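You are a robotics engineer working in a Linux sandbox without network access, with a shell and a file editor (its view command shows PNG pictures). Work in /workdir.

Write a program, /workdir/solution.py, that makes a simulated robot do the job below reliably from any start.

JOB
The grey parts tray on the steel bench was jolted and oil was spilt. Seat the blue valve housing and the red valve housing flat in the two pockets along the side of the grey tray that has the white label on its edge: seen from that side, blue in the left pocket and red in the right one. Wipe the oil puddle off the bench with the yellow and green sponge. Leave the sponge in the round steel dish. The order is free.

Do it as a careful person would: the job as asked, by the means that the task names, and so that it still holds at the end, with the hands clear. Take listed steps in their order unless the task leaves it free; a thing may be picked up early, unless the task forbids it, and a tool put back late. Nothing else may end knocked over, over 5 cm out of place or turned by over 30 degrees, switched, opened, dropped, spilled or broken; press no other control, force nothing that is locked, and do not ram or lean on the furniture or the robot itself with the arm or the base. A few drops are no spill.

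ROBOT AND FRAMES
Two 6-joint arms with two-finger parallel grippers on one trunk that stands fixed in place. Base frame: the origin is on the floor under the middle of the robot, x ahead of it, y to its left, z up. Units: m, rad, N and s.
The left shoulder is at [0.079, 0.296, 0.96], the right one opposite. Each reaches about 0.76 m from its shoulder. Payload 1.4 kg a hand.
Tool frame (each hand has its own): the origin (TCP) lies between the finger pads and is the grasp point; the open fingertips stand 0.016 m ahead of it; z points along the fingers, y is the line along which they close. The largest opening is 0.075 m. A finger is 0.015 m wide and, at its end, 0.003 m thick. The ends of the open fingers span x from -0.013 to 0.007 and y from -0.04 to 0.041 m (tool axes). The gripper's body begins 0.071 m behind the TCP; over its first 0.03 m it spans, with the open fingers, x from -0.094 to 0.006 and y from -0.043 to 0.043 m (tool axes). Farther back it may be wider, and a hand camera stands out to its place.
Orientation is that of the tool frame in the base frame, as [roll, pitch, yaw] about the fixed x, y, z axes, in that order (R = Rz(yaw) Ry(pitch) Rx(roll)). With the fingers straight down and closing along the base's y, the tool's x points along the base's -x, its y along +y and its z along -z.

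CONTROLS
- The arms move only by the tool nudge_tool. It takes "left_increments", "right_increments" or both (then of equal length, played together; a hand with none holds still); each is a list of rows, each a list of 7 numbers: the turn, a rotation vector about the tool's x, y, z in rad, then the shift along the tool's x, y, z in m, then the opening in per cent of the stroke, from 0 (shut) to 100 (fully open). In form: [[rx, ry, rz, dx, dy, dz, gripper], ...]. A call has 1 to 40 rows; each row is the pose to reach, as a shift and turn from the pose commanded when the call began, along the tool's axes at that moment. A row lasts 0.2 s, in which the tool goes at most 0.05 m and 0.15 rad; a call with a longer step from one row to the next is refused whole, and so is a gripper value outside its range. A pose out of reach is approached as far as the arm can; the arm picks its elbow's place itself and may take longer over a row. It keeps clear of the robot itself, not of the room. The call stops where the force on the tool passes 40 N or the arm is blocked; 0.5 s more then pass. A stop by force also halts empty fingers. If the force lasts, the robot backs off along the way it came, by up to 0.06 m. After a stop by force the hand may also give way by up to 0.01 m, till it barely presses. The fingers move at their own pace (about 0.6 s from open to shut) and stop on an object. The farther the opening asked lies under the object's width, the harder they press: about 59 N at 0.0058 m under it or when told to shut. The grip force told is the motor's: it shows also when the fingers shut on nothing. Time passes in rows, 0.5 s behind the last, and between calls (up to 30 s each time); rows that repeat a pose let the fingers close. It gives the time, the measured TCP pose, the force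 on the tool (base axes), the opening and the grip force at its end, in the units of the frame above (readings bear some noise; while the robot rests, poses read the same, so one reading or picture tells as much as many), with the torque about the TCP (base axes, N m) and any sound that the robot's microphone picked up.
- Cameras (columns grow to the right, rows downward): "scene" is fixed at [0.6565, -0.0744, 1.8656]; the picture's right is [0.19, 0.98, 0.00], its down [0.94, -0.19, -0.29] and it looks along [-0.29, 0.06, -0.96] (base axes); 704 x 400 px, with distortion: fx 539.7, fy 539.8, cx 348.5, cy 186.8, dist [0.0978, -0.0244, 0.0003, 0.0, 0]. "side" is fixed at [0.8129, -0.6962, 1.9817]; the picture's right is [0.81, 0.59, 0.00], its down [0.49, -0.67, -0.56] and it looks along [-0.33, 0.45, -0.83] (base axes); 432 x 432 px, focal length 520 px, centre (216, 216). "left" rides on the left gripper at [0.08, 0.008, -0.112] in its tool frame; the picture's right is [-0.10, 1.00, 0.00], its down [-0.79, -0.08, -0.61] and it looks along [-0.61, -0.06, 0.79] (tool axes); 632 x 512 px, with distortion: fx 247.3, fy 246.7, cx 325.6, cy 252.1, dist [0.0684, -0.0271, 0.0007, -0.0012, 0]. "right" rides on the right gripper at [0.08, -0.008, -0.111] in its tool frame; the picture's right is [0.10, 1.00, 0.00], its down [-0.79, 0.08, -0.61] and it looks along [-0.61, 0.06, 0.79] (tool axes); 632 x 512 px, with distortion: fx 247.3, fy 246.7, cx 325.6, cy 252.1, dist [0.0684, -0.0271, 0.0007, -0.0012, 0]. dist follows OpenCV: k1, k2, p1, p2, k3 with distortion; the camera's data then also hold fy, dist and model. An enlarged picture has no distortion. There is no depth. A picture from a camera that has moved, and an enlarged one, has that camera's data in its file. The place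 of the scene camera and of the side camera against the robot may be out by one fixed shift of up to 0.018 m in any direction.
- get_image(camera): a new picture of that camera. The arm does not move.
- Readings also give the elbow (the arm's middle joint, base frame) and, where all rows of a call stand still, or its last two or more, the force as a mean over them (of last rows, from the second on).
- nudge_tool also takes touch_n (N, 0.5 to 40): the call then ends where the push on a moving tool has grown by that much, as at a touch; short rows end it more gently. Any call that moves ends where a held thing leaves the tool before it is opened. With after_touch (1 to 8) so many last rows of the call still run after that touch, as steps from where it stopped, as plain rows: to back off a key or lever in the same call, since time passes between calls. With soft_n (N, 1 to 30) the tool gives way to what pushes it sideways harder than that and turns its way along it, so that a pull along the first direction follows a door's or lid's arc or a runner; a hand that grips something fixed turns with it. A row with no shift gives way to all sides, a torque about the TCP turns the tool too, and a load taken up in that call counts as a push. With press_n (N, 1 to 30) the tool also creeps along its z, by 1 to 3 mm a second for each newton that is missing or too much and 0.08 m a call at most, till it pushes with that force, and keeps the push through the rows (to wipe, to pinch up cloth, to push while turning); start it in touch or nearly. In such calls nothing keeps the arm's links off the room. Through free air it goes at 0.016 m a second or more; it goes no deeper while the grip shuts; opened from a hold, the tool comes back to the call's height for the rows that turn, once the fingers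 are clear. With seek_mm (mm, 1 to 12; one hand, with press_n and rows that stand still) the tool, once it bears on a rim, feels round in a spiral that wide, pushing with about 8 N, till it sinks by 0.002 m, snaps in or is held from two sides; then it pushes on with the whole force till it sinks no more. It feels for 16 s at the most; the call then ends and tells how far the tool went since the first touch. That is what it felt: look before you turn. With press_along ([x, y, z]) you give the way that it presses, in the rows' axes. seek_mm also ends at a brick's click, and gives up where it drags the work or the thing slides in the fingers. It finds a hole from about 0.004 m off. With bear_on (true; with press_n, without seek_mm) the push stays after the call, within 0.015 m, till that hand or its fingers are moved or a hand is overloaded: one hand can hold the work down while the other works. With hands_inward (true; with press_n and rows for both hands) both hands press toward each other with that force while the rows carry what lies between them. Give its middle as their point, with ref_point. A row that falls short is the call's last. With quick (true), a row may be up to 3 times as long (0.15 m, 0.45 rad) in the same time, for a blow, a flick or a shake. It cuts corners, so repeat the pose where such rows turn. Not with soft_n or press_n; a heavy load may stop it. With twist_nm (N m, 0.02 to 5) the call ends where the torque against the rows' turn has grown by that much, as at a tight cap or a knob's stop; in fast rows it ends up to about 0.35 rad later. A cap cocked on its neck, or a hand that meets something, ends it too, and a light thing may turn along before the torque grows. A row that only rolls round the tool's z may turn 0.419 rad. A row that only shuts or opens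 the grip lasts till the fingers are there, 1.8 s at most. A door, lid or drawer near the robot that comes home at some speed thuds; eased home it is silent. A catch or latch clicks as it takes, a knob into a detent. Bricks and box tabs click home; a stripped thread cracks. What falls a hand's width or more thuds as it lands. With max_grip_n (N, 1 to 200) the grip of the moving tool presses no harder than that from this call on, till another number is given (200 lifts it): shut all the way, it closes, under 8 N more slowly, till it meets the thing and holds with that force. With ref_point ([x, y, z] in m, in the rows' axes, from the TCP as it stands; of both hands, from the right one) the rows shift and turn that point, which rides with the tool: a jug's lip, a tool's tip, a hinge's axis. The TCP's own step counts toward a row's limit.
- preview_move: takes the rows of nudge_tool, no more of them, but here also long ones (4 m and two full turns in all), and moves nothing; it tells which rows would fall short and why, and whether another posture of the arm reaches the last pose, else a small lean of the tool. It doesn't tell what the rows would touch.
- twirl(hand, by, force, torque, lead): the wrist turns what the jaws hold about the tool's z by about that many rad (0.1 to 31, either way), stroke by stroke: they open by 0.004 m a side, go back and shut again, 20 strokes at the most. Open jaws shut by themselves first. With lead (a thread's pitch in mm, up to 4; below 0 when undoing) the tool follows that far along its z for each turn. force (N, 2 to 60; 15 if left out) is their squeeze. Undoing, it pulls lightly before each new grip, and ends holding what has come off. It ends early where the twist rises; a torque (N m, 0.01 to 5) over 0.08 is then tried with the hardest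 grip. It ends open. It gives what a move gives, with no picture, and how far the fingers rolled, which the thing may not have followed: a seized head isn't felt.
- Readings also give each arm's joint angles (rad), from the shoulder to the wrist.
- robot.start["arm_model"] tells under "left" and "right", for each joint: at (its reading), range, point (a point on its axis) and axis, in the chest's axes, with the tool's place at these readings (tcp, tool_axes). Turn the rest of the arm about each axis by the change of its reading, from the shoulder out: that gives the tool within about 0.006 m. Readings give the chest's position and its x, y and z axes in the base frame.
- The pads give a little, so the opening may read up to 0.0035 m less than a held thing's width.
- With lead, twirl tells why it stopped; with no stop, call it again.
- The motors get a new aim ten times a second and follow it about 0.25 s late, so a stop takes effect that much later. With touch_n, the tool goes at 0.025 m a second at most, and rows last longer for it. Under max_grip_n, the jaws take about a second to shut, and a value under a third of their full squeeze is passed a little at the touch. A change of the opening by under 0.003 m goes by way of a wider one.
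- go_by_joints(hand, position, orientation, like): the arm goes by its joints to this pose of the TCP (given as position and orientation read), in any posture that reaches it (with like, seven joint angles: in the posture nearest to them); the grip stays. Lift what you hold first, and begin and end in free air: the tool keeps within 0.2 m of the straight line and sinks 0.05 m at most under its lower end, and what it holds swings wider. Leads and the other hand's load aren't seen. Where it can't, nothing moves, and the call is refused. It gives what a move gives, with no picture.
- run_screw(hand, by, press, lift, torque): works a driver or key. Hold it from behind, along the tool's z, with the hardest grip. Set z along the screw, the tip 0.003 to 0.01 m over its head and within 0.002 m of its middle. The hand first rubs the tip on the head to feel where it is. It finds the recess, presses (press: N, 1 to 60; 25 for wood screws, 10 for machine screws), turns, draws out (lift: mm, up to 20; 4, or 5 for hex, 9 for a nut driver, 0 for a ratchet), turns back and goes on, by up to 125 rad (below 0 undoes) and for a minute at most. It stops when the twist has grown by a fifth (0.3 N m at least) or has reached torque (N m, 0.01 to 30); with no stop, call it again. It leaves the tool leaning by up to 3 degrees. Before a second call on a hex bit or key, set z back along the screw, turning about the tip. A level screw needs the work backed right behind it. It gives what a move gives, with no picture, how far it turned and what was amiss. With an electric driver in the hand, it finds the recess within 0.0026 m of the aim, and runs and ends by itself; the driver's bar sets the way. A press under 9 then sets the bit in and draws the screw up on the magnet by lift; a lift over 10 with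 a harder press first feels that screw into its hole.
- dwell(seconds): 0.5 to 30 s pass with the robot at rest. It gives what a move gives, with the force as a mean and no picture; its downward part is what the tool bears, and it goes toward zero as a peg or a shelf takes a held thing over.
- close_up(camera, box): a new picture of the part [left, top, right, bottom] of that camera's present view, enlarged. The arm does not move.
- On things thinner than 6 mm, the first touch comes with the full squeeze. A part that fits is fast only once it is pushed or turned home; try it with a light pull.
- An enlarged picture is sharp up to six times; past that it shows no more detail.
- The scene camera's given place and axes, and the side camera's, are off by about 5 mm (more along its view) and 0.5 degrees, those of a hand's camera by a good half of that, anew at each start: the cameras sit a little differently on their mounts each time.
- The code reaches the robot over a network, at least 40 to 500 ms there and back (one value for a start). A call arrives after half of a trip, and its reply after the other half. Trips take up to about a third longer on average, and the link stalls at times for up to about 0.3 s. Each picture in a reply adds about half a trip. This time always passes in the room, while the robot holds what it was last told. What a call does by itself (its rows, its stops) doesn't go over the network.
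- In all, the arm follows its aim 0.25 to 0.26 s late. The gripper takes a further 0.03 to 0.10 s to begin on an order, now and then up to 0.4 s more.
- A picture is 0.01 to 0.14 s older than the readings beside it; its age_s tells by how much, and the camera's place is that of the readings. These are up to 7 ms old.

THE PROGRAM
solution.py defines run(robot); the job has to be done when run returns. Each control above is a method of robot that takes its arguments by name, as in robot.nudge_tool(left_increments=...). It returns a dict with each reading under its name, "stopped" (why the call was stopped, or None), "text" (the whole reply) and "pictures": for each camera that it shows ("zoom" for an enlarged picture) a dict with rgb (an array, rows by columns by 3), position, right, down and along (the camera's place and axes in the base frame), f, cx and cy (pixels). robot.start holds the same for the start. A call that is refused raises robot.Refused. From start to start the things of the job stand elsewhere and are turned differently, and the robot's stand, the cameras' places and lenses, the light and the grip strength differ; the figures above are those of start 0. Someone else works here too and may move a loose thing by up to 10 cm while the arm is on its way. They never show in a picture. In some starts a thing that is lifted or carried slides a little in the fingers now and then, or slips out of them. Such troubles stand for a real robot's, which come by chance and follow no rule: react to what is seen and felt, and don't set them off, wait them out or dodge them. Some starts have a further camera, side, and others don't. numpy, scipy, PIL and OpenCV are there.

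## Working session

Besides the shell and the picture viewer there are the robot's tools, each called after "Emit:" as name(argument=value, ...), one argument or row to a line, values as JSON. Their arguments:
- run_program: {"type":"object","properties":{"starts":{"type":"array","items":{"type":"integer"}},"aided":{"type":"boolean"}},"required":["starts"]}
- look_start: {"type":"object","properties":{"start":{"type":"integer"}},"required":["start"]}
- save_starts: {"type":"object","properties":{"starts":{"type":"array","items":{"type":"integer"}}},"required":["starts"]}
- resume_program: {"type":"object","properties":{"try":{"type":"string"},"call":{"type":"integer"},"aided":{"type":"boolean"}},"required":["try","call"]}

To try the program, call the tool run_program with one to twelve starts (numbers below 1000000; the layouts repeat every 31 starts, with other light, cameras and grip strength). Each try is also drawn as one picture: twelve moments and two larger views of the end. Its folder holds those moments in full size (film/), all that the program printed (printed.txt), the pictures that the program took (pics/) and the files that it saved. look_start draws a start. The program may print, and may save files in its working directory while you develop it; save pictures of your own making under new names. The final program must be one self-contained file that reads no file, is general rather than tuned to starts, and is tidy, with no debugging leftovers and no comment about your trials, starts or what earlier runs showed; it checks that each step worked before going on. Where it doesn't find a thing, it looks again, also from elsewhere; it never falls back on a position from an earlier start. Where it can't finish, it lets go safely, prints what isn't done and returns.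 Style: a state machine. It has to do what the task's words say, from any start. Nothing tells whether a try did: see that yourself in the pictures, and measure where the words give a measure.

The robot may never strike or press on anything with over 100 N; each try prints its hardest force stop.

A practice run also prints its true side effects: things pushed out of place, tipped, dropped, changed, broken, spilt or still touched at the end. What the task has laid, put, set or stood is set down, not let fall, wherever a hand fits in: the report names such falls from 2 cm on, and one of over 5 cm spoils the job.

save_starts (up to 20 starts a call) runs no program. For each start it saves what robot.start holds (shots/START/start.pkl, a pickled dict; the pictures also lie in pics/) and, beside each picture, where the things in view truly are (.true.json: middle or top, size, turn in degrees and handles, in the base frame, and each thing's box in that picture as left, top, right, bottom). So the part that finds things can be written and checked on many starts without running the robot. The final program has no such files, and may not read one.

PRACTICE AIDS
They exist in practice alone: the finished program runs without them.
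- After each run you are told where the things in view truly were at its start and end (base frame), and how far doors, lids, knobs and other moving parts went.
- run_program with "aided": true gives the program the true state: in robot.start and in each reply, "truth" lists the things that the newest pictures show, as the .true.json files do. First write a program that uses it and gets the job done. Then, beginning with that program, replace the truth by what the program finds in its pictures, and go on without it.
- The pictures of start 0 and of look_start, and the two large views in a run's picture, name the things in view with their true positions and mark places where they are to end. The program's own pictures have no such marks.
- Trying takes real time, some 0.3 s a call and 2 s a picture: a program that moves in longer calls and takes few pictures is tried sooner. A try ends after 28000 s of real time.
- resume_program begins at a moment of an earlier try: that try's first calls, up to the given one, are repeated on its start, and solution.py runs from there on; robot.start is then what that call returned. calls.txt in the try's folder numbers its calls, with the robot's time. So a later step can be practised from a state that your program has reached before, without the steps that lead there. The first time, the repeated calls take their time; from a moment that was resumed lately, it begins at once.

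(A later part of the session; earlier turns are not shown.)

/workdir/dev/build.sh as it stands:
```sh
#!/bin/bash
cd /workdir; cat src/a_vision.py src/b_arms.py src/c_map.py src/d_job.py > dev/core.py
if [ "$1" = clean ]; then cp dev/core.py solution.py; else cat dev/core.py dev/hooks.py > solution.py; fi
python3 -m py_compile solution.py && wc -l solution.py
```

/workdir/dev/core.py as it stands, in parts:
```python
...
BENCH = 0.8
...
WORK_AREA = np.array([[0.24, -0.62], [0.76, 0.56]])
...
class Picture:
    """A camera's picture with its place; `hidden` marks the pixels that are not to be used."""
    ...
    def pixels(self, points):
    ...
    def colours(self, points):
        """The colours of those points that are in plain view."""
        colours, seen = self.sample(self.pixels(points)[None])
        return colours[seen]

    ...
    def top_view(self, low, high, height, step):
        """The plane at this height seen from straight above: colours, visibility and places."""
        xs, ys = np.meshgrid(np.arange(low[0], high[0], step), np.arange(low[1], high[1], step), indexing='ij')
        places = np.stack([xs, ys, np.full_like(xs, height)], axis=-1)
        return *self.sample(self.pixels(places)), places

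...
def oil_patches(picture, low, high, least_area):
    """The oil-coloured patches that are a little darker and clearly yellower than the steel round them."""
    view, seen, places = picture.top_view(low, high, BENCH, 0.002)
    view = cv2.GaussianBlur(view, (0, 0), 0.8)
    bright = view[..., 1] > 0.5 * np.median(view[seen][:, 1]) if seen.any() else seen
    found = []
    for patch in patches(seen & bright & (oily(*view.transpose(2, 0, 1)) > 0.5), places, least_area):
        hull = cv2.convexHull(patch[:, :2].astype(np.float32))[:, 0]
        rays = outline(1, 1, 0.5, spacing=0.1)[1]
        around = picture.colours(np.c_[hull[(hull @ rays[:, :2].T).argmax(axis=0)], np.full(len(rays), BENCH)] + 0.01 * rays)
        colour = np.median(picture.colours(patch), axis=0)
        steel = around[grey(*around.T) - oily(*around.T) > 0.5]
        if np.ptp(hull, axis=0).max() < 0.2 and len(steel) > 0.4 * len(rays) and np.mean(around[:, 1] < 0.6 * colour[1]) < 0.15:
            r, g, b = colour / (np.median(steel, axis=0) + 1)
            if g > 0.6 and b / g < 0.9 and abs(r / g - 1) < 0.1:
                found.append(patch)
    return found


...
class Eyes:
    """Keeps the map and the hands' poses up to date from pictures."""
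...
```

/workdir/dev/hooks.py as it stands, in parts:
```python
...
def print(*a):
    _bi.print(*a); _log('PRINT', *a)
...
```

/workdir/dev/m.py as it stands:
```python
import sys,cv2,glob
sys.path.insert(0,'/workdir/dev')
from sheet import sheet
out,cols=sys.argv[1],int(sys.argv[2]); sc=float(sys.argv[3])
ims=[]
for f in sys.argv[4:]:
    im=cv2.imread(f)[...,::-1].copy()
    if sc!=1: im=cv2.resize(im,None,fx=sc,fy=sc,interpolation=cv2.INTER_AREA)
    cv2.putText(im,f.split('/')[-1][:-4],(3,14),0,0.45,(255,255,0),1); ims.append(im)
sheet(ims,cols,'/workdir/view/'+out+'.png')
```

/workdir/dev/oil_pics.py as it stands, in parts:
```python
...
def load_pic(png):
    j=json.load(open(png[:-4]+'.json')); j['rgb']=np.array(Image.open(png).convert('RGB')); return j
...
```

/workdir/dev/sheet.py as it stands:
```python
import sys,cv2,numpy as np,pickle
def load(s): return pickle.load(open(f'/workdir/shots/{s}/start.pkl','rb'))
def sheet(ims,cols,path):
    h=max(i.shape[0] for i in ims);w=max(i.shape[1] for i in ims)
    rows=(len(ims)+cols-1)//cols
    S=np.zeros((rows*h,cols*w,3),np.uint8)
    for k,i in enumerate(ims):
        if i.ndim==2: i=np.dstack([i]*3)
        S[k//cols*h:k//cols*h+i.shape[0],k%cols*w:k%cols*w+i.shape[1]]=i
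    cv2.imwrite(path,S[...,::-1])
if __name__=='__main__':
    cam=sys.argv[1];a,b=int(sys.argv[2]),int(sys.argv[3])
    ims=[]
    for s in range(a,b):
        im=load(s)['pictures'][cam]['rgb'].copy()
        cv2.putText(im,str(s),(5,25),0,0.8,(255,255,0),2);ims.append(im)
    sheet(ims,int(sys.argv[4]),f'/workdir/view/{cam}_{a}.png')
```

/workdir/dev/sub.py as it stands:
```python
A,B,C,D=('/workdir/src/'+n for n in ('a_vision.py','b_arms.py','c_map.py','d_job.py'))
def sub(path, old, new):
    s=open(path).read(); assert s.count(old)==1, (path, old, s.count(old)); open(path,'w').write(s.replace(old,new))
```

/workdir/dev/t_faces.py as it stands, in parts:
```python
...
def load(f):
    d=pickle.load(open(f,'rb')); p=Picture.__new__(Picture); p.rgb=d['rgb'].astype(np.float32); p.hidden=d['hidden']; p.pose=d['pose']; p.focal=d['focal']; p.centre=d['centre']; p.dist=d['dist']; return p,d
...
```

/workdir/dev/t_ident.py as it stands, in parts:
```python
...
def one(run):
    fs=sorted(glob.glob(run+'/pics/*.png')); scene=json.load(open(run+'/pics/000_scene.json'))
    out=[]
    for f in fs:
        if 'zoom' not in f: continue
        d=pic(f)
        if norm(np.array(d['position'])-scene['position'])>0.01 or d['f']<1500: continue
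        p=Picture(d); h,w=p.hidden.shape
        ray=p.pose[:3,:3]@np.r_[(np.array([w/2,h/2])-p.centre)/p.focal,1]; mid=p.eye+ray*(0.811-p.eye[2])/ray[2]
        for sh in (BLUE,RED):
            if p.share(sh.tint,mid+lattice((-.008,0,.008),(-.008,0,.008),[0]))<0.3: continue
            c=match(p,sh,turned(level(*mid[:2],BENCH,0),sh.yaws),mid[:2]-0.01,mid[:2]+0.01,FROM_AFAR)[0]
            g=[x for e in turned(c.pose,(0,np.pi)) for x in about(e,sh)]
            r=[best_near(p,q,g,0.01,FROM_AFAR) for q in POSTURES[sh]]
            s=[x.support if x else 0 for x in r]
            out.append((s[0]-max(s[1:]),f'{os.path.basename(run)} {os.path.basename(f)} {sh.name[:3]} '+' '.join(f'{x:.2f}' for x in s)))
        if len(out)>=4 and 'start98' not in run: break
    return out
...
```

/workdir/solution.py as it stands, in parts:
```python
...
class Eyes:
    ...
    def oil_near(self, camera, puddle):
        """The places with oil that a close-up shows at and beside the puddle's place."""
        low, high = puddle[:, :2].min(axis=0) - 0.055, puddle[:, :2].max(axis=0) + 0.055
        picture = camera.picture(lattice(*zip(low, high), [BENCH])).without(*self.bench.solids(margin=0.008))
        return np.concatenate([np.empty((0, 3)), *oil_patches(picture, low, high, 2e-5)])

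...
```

View /workdir/view/t178.png

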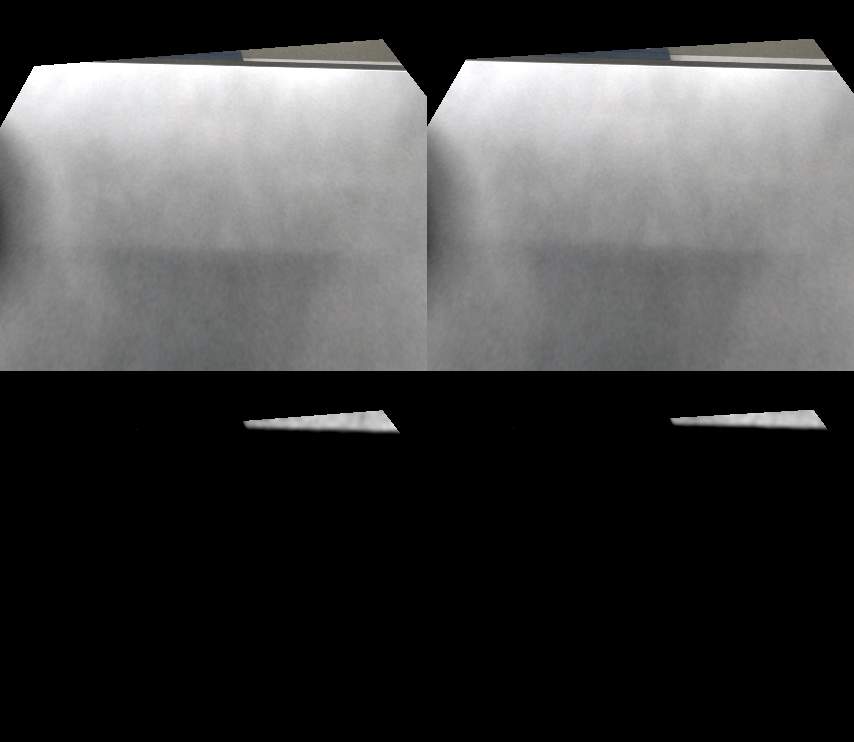

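```bash
cd /workdir && cat > dev/t_178b.py <<'EOF'
import sys; sys.path[:0]=['/workdir/dev']
from oil_pics import *
R='/workdir/runs/034_start178/pics/'
first=Picture(load_pic(R+'004_scene.png')); oil=oil_patches(first,*WORK_AREA,0.0008)[0]
for f in ('154_zoom','196_zoom'):
    p=Picture(load_pic(R+f+'.png'))
    for dx in np.arange(-0.04,0.0,0.002):
      for dy in (-0.03,-0.015,0,0.015):
        low,high=oil[:,:2].min(0)-0.055+(dx,dy),oil[:,:2].max(0)+0.055+(dx,dy)
        r=oil_patches(p,low,high,2e-5)
        if r: print(f,round(dx,3),dy,[(len(q),q.mean(0).round(3).tolist(),np.median(p.colours(q),axis=0).round(0).tolist()) for q in r])
EOF
python3 dev/t_178b.py; python3 dev/m.py s178b 2 1 runs/034_start178/film/08_191s.png runs/034_start178/film/10_286s.png runs/034_start178/pics/185_zoom.png runs/034_start178/pics/011_zoom.png
```

```text
196_zoom -0.04 -0.03 [(68, [0.367, -0.045, 0.8], [86.0, 84.0, 76.0])]
196_zoom -0.04 0 [(131, [0.366, -0.028, 0.8], [85.0, 83.0, 76.0])]
196_zoom -0.038 -0.03 [(68, [0.367, -0.045, 0.8], [86.0, 84.0, 76.0])]
196_zoom -0.038 0 [(131, [0.366, -0.028, 0.8], [85.0, 83.0, 76.0])]
196_zoom -0.036 -0.03 [(68, [0.367, -0.045, 0.8], [86.0, 84.0, 76.0])]
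196_zoom -0.036 0 [(131, [0.366, -0.028, 0.8], [85.0, 83.0, 76.0])]
196_zoom -0.034 -0.03 [(68, [0.367, -0.045, 0.8], [86.0, 84.0, 76.0])]
196_zoom -0.034 0 [(131, [0.366, -0.028, 0.8], [85.0, 83.0, 76.0])]
196_zoom -0.032 -0.03 [(68, [0.367, -0.045, 0.8], [86.0, 84.0, 76.0])]
196_zoom -0.032 0 [(131, [0.366, -0.028, 0.8], [85.0, 83.0, 76.0])]
196_zoom -0.03 -0.03 [(68, [0.367, -0.045, 0.8], [86.0, 84.0, 76.0])]
196_zoom -0.03 0 [(131, [0.366, -0.028, 0.8], [85.0, 83.0, 76.0])]
196_zoom -0.028 -0.03 [(68, [0.367, -0.045, 0.8], [86.0, 84.0, 76.0])]
196_zoom -0.028 0 [(131, [0.366, -0.028, 0.8], [85.0, 83.0, 76.0])]
196_zoom -0.026 -0.03 [(68, [0.367, -0.045, 0.8], [86.0, 84.0, 76.0])]
196_zoom -0.026 0 [(131, [0.366, -0.028, 0.8], [85.0, 83.0, 76.0])]
196_zoom -0.024 -0.03 [(68, [0.367, -0.045, 0.8], [86.0, 84.0, 76.0])]
196_zoom -0.024 0 [(131, [0.366, -0.028, 0.8], [85.0, 83.0, 76.0])]
196_zoom -0.022 -0.03 [(68, [0.367, -0.045, 0.8], [86.0, 84.0, 76.0])]
196_zoom -0.022 0 [(131, [0.366, -0.028, 0.8], [85.0, 83.0, 76.0])]
196_zoom -0.02 -0.03 [(68, [0.367, -0.045, 0.8], [86.0, 84.0, 76.0])]
196_zoom -0.02 0 [(131, [0.366, -0.028, 0.8], [85.0, 83.0, 76.0])]
196_zoom -0.018 -0.03 [(68, [0.367, -0.045, 0.8], [86.0, 84.0, 76.0])]
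196_zoom -0.018 0 [(131, [0.366, -0.028, 0.8], [85.0, 83.0, 76.0])]
196_zoom -0.016 -0.03 [(68, [0.367, -0.045, 0.8], [86.0, 84.0, 76.0])]
196_zoom -0.016 0 [(131, [0.366, -0.028, 0.8], [85.0, 83.0, 76.0])]
196_zoom -0.014 -0.03 [(68, [0.367, -0.045, 0.8], [86.0, 84.0, 76.0])]
196_zoom -0.014 0 [(131, [0.366, -0.028, 0.8], [85.0, 83.0, 76.0])]
196_zoom -0.012 -0.03 [(68, [0.367, -0.045, 0.8], [86.0, 84.0, 76.0])]
196_zoom -0.012 0 [(131, [0.366, -0.028, 0.8], [85.0, 83.0, 76.0])]
196_zoom -0.01 -0.03 [(68, [0.367, -0.045, 0.8], [86.0, 84.0, 76.0])]
196_zoom -0.01 0 [(131, [0.366, -0.028, 0.8], [85.0, 83.0, 76.0])]
196_zoom -0.008 -0.03 [(68, [0.367, -0.045, 0.8], [86.0, 84.0, 76.0])]
196_zoom -0.008 0 [(131, [0.366, -0.028, 0.8], [85.0, 83.0, 76.0])]
196_zoom -0.006 -0.03 [(68, [0.367, -0.045, 0.8], [86.0, 84.0, 76.0])]
196_zoom -0.006 0 [(131, [0.366, -0.028, 0.8], [85.0, 83.0, 76.0])]
196_zoom -0.004 -0.03 [(68, [0.367, -0.045, 0.8], [86.0, 84.0, 76.0])]
196_zoom -0.004 0 [(131, [0.366, -0.028, 0.8], [85.0, 83.0, 76.0])]
196_zoom -0.002 -0.03 [(68, [0.367, -0.045, 0.8], [86.0, 84.0, 76.0])]
196_zoom -0.002 0 [(131, [0.366, -0.028, 0.8], [85.0, 83.0, 76.0])]
```

View /workdir/view/s178b.png

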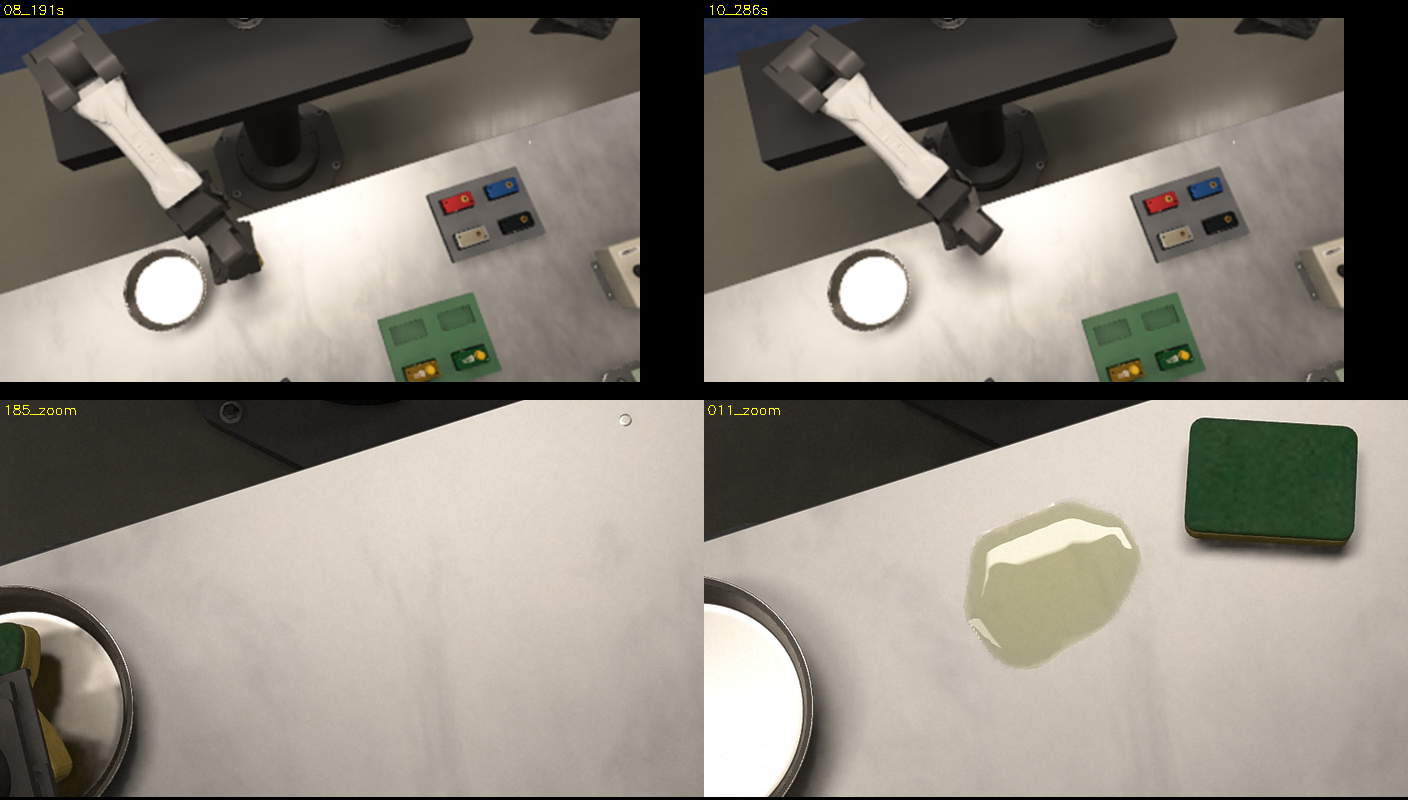

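```bash
cd /workdir && cp dev/core.py dev/core_prev.py && cd dev && python3 - <<'EOF'
from sub import *
sub(A, '''    """The oil-coloured patches that are a little darker and clearly yellower than the steel round them."""
''', '''    """The oil-coloured patches that are a little darker and clearly yellower than the steel round them.

    A patch that runs out of the area does not count, as the floor past the bench's edge has much the same colour.
    """
''')
sub(A, '''        if np.ptp(hull, axis=0).max() < 0.2 and len(steel) > 0.4 * len(rays) and np.mean(around[:, 1] < 0.6 * colour[1]) < 0.15:
''', '''        enclosed = np.minimum(hull - low, high - hull).min() > 0.004 and np.ptp(hull, axis=0).max() < 0.2
        if enclosed and len(steel) > 0.4 * len(rays) and np.mean(around[:, 1] < 0.6 * colour[1]) < 0.15:
''')
EOF
cd .. && dev/build.sh clean && cat > dev/t_floor.py <<'EOF'
# false alarms of the oil check on clean-bench hand close-ups, old against new, over shifted windows that lie in view
import sys,glob,json; sys.path[:0]=['/workdir/dev']
from oil_pics import *
import core_prev as old, core as new
from multiprocessing import Pool
def one(run):
    R=f'/workdir/runs/{run}/pics/'; P=sorted(glob.glob(R+'*.png'))
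    S=[f for f in P if f.endswith('_scene.png') and '/000_' not in f]
    first=Picture(load_pic(S[0])); eye=first.eye
    a,b=(m.oil_patches(first,*WORK_AREA,0.002) for m in (old,new)); same=[len(q) for q in a]==[len(q) for q in b]
    found=oil_patches(first,*WORK_AREA,0.0008)
    if not found: return run,same,None
    oil=found[0]; c=oil.mean(0)[:2]; H=[]
    for f in P:
        if not f.endswith('_zoom.png'): continue
        j=json.load(open(f[:-4]+'.json'))
        if norm(np.array(j['position'])-eye)>0.3 and 0.96<j['position'][2]<1.3:
            p=Picture(load_pic(f)); px=p.pixels(np.r_[c,BENCH]); h,w=p.hidden.shape
            if 0.25*w<px[0]<0.75*w and 0.2*h<px[1]<0.8*h: H.append(p)
    n=[0,0,0]; where=[]
    for p in H[-2:]:
        for dx in np.arange(-0.04,0.021,0.002):
            for dy in np.arange(-0.03,0.031,0.01):
                low,high=oil[:,:2].min(0)-0.055+(dx,dy),oil[:,:2].max(0)+0.055+(dx,dy)
                if p.top_view(low,high,BENCH,0.004)[1][:20].mean()<0.985: continue
                n[0]+=1
                for k,m in ((1,old),(2,new)):
                    r=m.oil_patches(p,low,high,2e-5); bad=sum(map(len,r))>=0.01*len(oil); n[k]+=bad
                    if bad and k==2: where.append((r[0].mean(0)[:2]-c).round(3).tolist())
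    return run,same,n,where[:2]
runs=[r for r in sorted(glob.glob('/workdir/runs/0[23][13467]_*')) if r.split('/')[-1][:3] in ('023','026','027','031','034')]
with Pool(4) as pool:
    for r in pool.imap(one,[r.split('/')[-1] for r in runs]):
        if not r[1] or r[2] is None or r[2][1] or r[2][2] or not r[2][0]: print(r,flush=True)
print(len(runs),'runs')
EOF
timeout 550 python3 dev/t_floor.py
```

```text
1709 solution.py
('026_start134', True, [73, 1, 0], [])
('026_start135', True, [0, 0, 0], [])
('026_start143', True, [35, 1, 0], [])
('027_start148', False, [74, 0, 0], [])
('027_start151', True, [100, 3, 0], [])
('027_start154', True, [49, 11, 0], [])
('034_start174', True, None)
('034_start176', True, [0, 0, 0], [])
56 runs
```

```bash
cd /workdir && cat > dev/t_floor2.py <<'EOF'
import sys,glob,pickle; sys.path[:0]=['/workdir/dev']
from oil_pics import *
import core_prev as old, core as new
def show(tag,p,low,high):
    a,b=([(len(q),q.min(0)[:2].round(3).tolist(),q.max(0)[:2].round(3).tolist()) for q in m.oil_patches(p,low,high,0.002)] for m in (old,new))
    if a!=b: print(tag,'\n  old',a,'\n  new',b)
    return len(b)
S=[f for f in sorted(glob.glob('/workdir/runs/027_start148/pics/*_scene.png')) if '/000_' not in f]
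show('148',Picture(load_pic(S[0])),*WORK_AREA)
lo=[]
for d in sorted(glob.glob('/workdir/runs/0[23]*_start*')):
    S=[f for f in sorted(glob.glob(d+'/pics/*_scene.png')) if '/000_' not in f]
    if S:
        r=new.oil_patches(Picture(load_pic(S[0])),*WORK_AREA,0.002)
        if r: lo.append(np.r_[r[0].min(0)[:2],r[0].max(0)[:2]])
lo=np.array(lo); print(len(lo),lo.min(0),lo.max(0),WORK_AREA)
EOF
python3 dev/t_floor2.py
```

```text
148 
  old [(3099, [0.24, -0.62], [0.314, -0.444]), (1044, [0.366, -0.14], [0.442, -0.046])] 
  new [(1044, [0.366, -0.14], [0.442, -0.046])]
71 [ 0.348 -0.258  0.382 -0.174] [ 0.47  -0.12   0.546 -0.03 ] [[ 0.24 -0.62]
 [ 0.76  0.56]]
```

```bash
cd /workdir && grep -m2 "   oil " runs/027_start148/log.txt; cat > dev/t_floor3.py <<'EOF'
import sys,glob; sys.path[:0]=['/workdir/dev']
from oil_pics import *
import core_prev as old, core as new
from multiprocessing import Pool
def one(f):
    p=Picture(load_pic(f)); out=[]
    for m in (old,new):
        areas=[WORK_AREA]+[np.c_[WORK_AREA[:,0],s] for s in Eyes.STRIPS]
        found=[q for low,high in areas for q in m.oil_patches(p,low,high,0.002)]
        odd=[(len(q),q.mean(0)[:2].round(3).tolist()) for q in found if not (0.37<q[:,0].mean()<0.54 and -0.25<q[:,1].mean()<-0.04)]
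        out.append((len(found)-len(odd)>0,odd))
    return f,out
F=sorted(glob.glob('/workdir/runs/0[123]*_start*/pics/*_scene.png')+glob.glob('/workdir/runs/0[123]*_start*/pics/*_side.png')+glob.glob('/workdir/shots/*/pics/*_s*.png'))
n=np.zeros(4,int)
with Pool(4) as pool:
    for f,(a,b) in pool.imap(one,F):
        n+=[a[0],b[0],bool(a[1]),bool(b[1])]
        if b[1] or a[0]!=b[0]: print(f[9:],a,b,flush=True)
print(len(F),'pictures; puddle found old/new, odd patches old/new:',n)
EOF
timeout 560 python3 dev/t_floor3.py | tail -30
```

```text
[  9    7.5]    oil 1408 [ 0.363 -0.143] [ 0.445 -0.041]
[ 36   53.1]    oil 1408 [ 0.363 -0.143] [ 0.445 -0.041]
runs/010_start3/pics/000_scene.png (True, [(881, [0.3, 0.202])]) (True, [(881, [0.3, 0.202])])
runs/011_start12/pics/172_scene.png (True, [(847, [0.631, -0.055])]) (True, [(847, [0.631, -0.055])])
runs/011_start3/pics/000_scene.png (True, [(881, [0.3, 0.202])]) (True, [(881, [0.3, 0.202])])
runs/011_start30/pics/000_side.png (True, [(510, [0.641, -0.065])]) (True, [(510, [0.641, -0.065])])
runs/012_start30/pics/000_side.png (True, [(510, [0.641, -0.065])]) (True, [(510, [0.641, -0.065])])
runs/013_start30/pics/000_side.png (True, [(510, [0.641, -0.065])]) (True, [(510, [0.641, -0.065])])
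runs/014_start30/pics/000_side.png (True, [(510, [0.641, -0.065])]) (True, [(510, [0.641, -0.065])])
runs/017_start89/pics/000_side.png (True, []) (False, [])
runs/018_start93/pics/164_scene.png (False, [(722, [0.506, -0.405]), (696, [0.506, -0.405])]) (False, [(722, [0.506, -0.405]), (696, [0.506, -0.405])])
runs/018_start98/pics/000_side.png (True, [(743, [0.46, -0.023]), (743, [0.46, -0.023])]) (True, [(743, [0.46, -0.023]), (743, [0.46, -0.023])])
runs/019_start98/pics/000_side.png (True, [(743, [0.46, -0.023]), (743, [0.46, -0.023])]) (True, [(743, [0.46, -0.023]), (743, [0.46, -0.023])])
runs/021_start111/pics/000_side.png (True, [(507, [0.484, 0.052])]) (True, [(507, [0.484, 0.052])])
runs/021_start98/pics/000_side.png (True, [(743, [0.46, -0.023]), (743, [0.46, -0.023])]) (True, [(743, [0.46, -0.023]), (743, [0.46, -0.023])])
runs/026_start137/pics/000_side.png (True, [(682, [0.474, 0.045]), (682, [0.474, 0.045])]) (True, [(682, [0.474, 0.045]), (682, [0.474, 0.045])])
runs/027_start151/pics/000_side.png (True, [(694, [0.392, -0.038]), (748, [0.393, -0.037])]) (True, [(694, [0.392, -0.038]), (748, [0.393, -0.037])])
runs/027_start154/pics/000_side.png (True, [(706, [0.658, -0.082]), (704, [0.658, -0.082])]) (True, [(706, [0.658, -0.082]), (704, [0.658, -0.082])])
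runs/029_start153/pics/074_scene.png (False, [(747, [0.453, -0.342]), (695, [0.453, -0.345])]) (False, [(747, [0.453, -0.342]), (695, [0.453, -0.345])])
runs/031_start164/pics/000_side.png (True, [(611, [0.56, 0.028])]) (True, [(611, [0.56, 0.028])])
runs/034_start173/pics/000_side.png (True, [(665, [0.475, 0.057]), (667, [0.476, 0.057])]) (True, [(665, [0.475, 0.057]), (667, [0.476, 0.057])])
runs/034_start174/pics/000_side.png (True, [(580, [0.472, -0.001]), (578, [0.471, -0.001])]) (True, [(580, [0.472, -0.001]), (578, [0.471, -0.001])])
runs/034_start179/pics/099_scene.png (True, []) (False, [])
runs/034_start182/pics/004_scene.png (False, [(570, [0.364, -0.147]), (570, [0.364, -0.147]), (571, [0.364, -0.147])]) (False, [(570, [0.364, -0.147]), (570, [0.364, -0.147])])
runs/034_start182/pics/051_scene.png (False, [(572, [0.364, -0.147]), (572, [0.364, -0.147]), (573, [0.364, -0.147])]) (False, [(572, [0.364, -0.147]), (572, [0.364, -0.147])])
runs/034_start182/pics/081_scene.png (False, [(572, [0.364, -0.147]), (572, [0.364, -0.147]), (573, [0.364, -0.147])]) (False, [(572, [0.364, -0.147]), (572, [0.364, -0.147])])
shots/23/pics/000_side.png (True, [(662, [0.433, 0.052]), (662, [0.433, 0.052])]) (True, [(662, [0.433, 0.052]), (662, [0.433, 0.052])])
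shots/3/pics/000_scene.png (True, [(881, [0.3, 0.202])]) (True, [(881, [0.3, 0.202])])
shots/30/pics/000_side.png (True, [(510, [0.641, -0.065])]) (True, [(510, [0.641, -0.065])])
shots/98/pics/000_side.png (True, [(743, [0.46, -0.023]), (743, [0.46, -0.023])]) (True, [(743, [0.46, -0.023]), (743, [0.46, -0.023])])
1016 pictures; puddle found old/new, odd patches old/new: [793 791  30  26]
```

```bash
cd /workdir && cat > dev/t_floor4.py <<'EOF'
# how far does the whole puddle reach beyond the part that the overview finds?
import sys,glob,json; sys.path[:0]=['/workdir/dev']
from oil_pics import *
import core_prev as old, core as new
from multiprocessing import Pool
def one(d):
    P=[f for f in sorted(glob.glob(d+'/pics/*.png')) if '/000_' not in f]
    S=[f for f in P if f.endswith('_scene.png')]
    if not S: return
    first=Picture(load_pic(S[0])); r=new.oil_patches(first,*WORK_AREA,0.002)
    if not r: return d,None
    part=r[0]; lo,hi=part[:,:2].min(0),part[:,:2].max(0); Z=[]
    for f in P[P.index(S[0])+1:]:
        if not f.endswith('_zoom.png') or norm(np.array(json.load(open(f[:-4]+'.json'))['position'])-first.eye)>0.01: break
        Z.append(f)
    if not Z: return
    p=Picture(load_pic(Z[-1])); a=old.oil_patches(p,lo-0.055,hi+0.055,2e-5); b=new.oil_patches(p,lo-0.055,hi+0.055,2e-5)
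    if not a: return d,'none'
    w=np.concatenate(a)[:,:2]
    return d,round(max((lo-w.min(0)).max(),(w.max(0)-hi).max()),3),len(part),sum(map(len,a)),sum(map(len,b))
with Pool(4) as pool: R=[r for r in pool.map(one,sorted(glob.glob('/workdir/runs/0[23]*_start*'))) if r]
print([r for r in R if len(r)==2]); R=sorted((r for r in R if len(r)>2),key=lambda r:-r[1]); print(len(R)); [print(r) for r in R[:8]]; print([r for r in R if r[3]!=r[4]])
EOF
timeout 560 python3 dev/t_floor4.py
```

```text
[('/workdir/runs/031_start171', None), ('/workdir/runs/034_start174', None), ('/workdir/runs/034_start180', None)]
70
('/workdir/runs/021_start115', np.float64(0.055), 1100, 1292, 1265)
('/workdir/runs/034_start182', np.float64(0.045), 570, 1221, 1221)
('/workdir/runs/026_start133', np.float64(0.035), 516, 1052, 1052)
('/workdir/runs/027_start149', np.float64(0.035), 560, 1066, 1066)
('/workdir/runs/027_start151', np.float64(0.035), 641, 1149, 1149)
('/workdir/runs/031_start161', np.float64(0.033), 534, 1029, 1029)
('/workdir/runs/026_start134', np.float64(0.027), 873, 1355, 1355)
('/workdir/runs/031_start162', np.float64(0.027), 855, 1369, 1369)
[('/workdir/runs/021_start115', np.float64(0.055), 1100, 1292, 1265)]
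```

```bash
cd /workdir/dev && python3 - <<'EOF'
from sub import *
sub(D, "puddle[:, :2].min(axis=0) - 0.055, puddle[:, :2].max(axis=0) + 0.055", "puddle[:, :2].min(axis=0) - 0.06, puddle[:, :2].max(axis=0) + 0.06")
EOF
cd .. && dev/build.sh clean && md5sum solution.py && cp -r src src_v7
```

```text
1709 solution.py
a330443b46018a79fc8470396e33e2ac  solution.py
```

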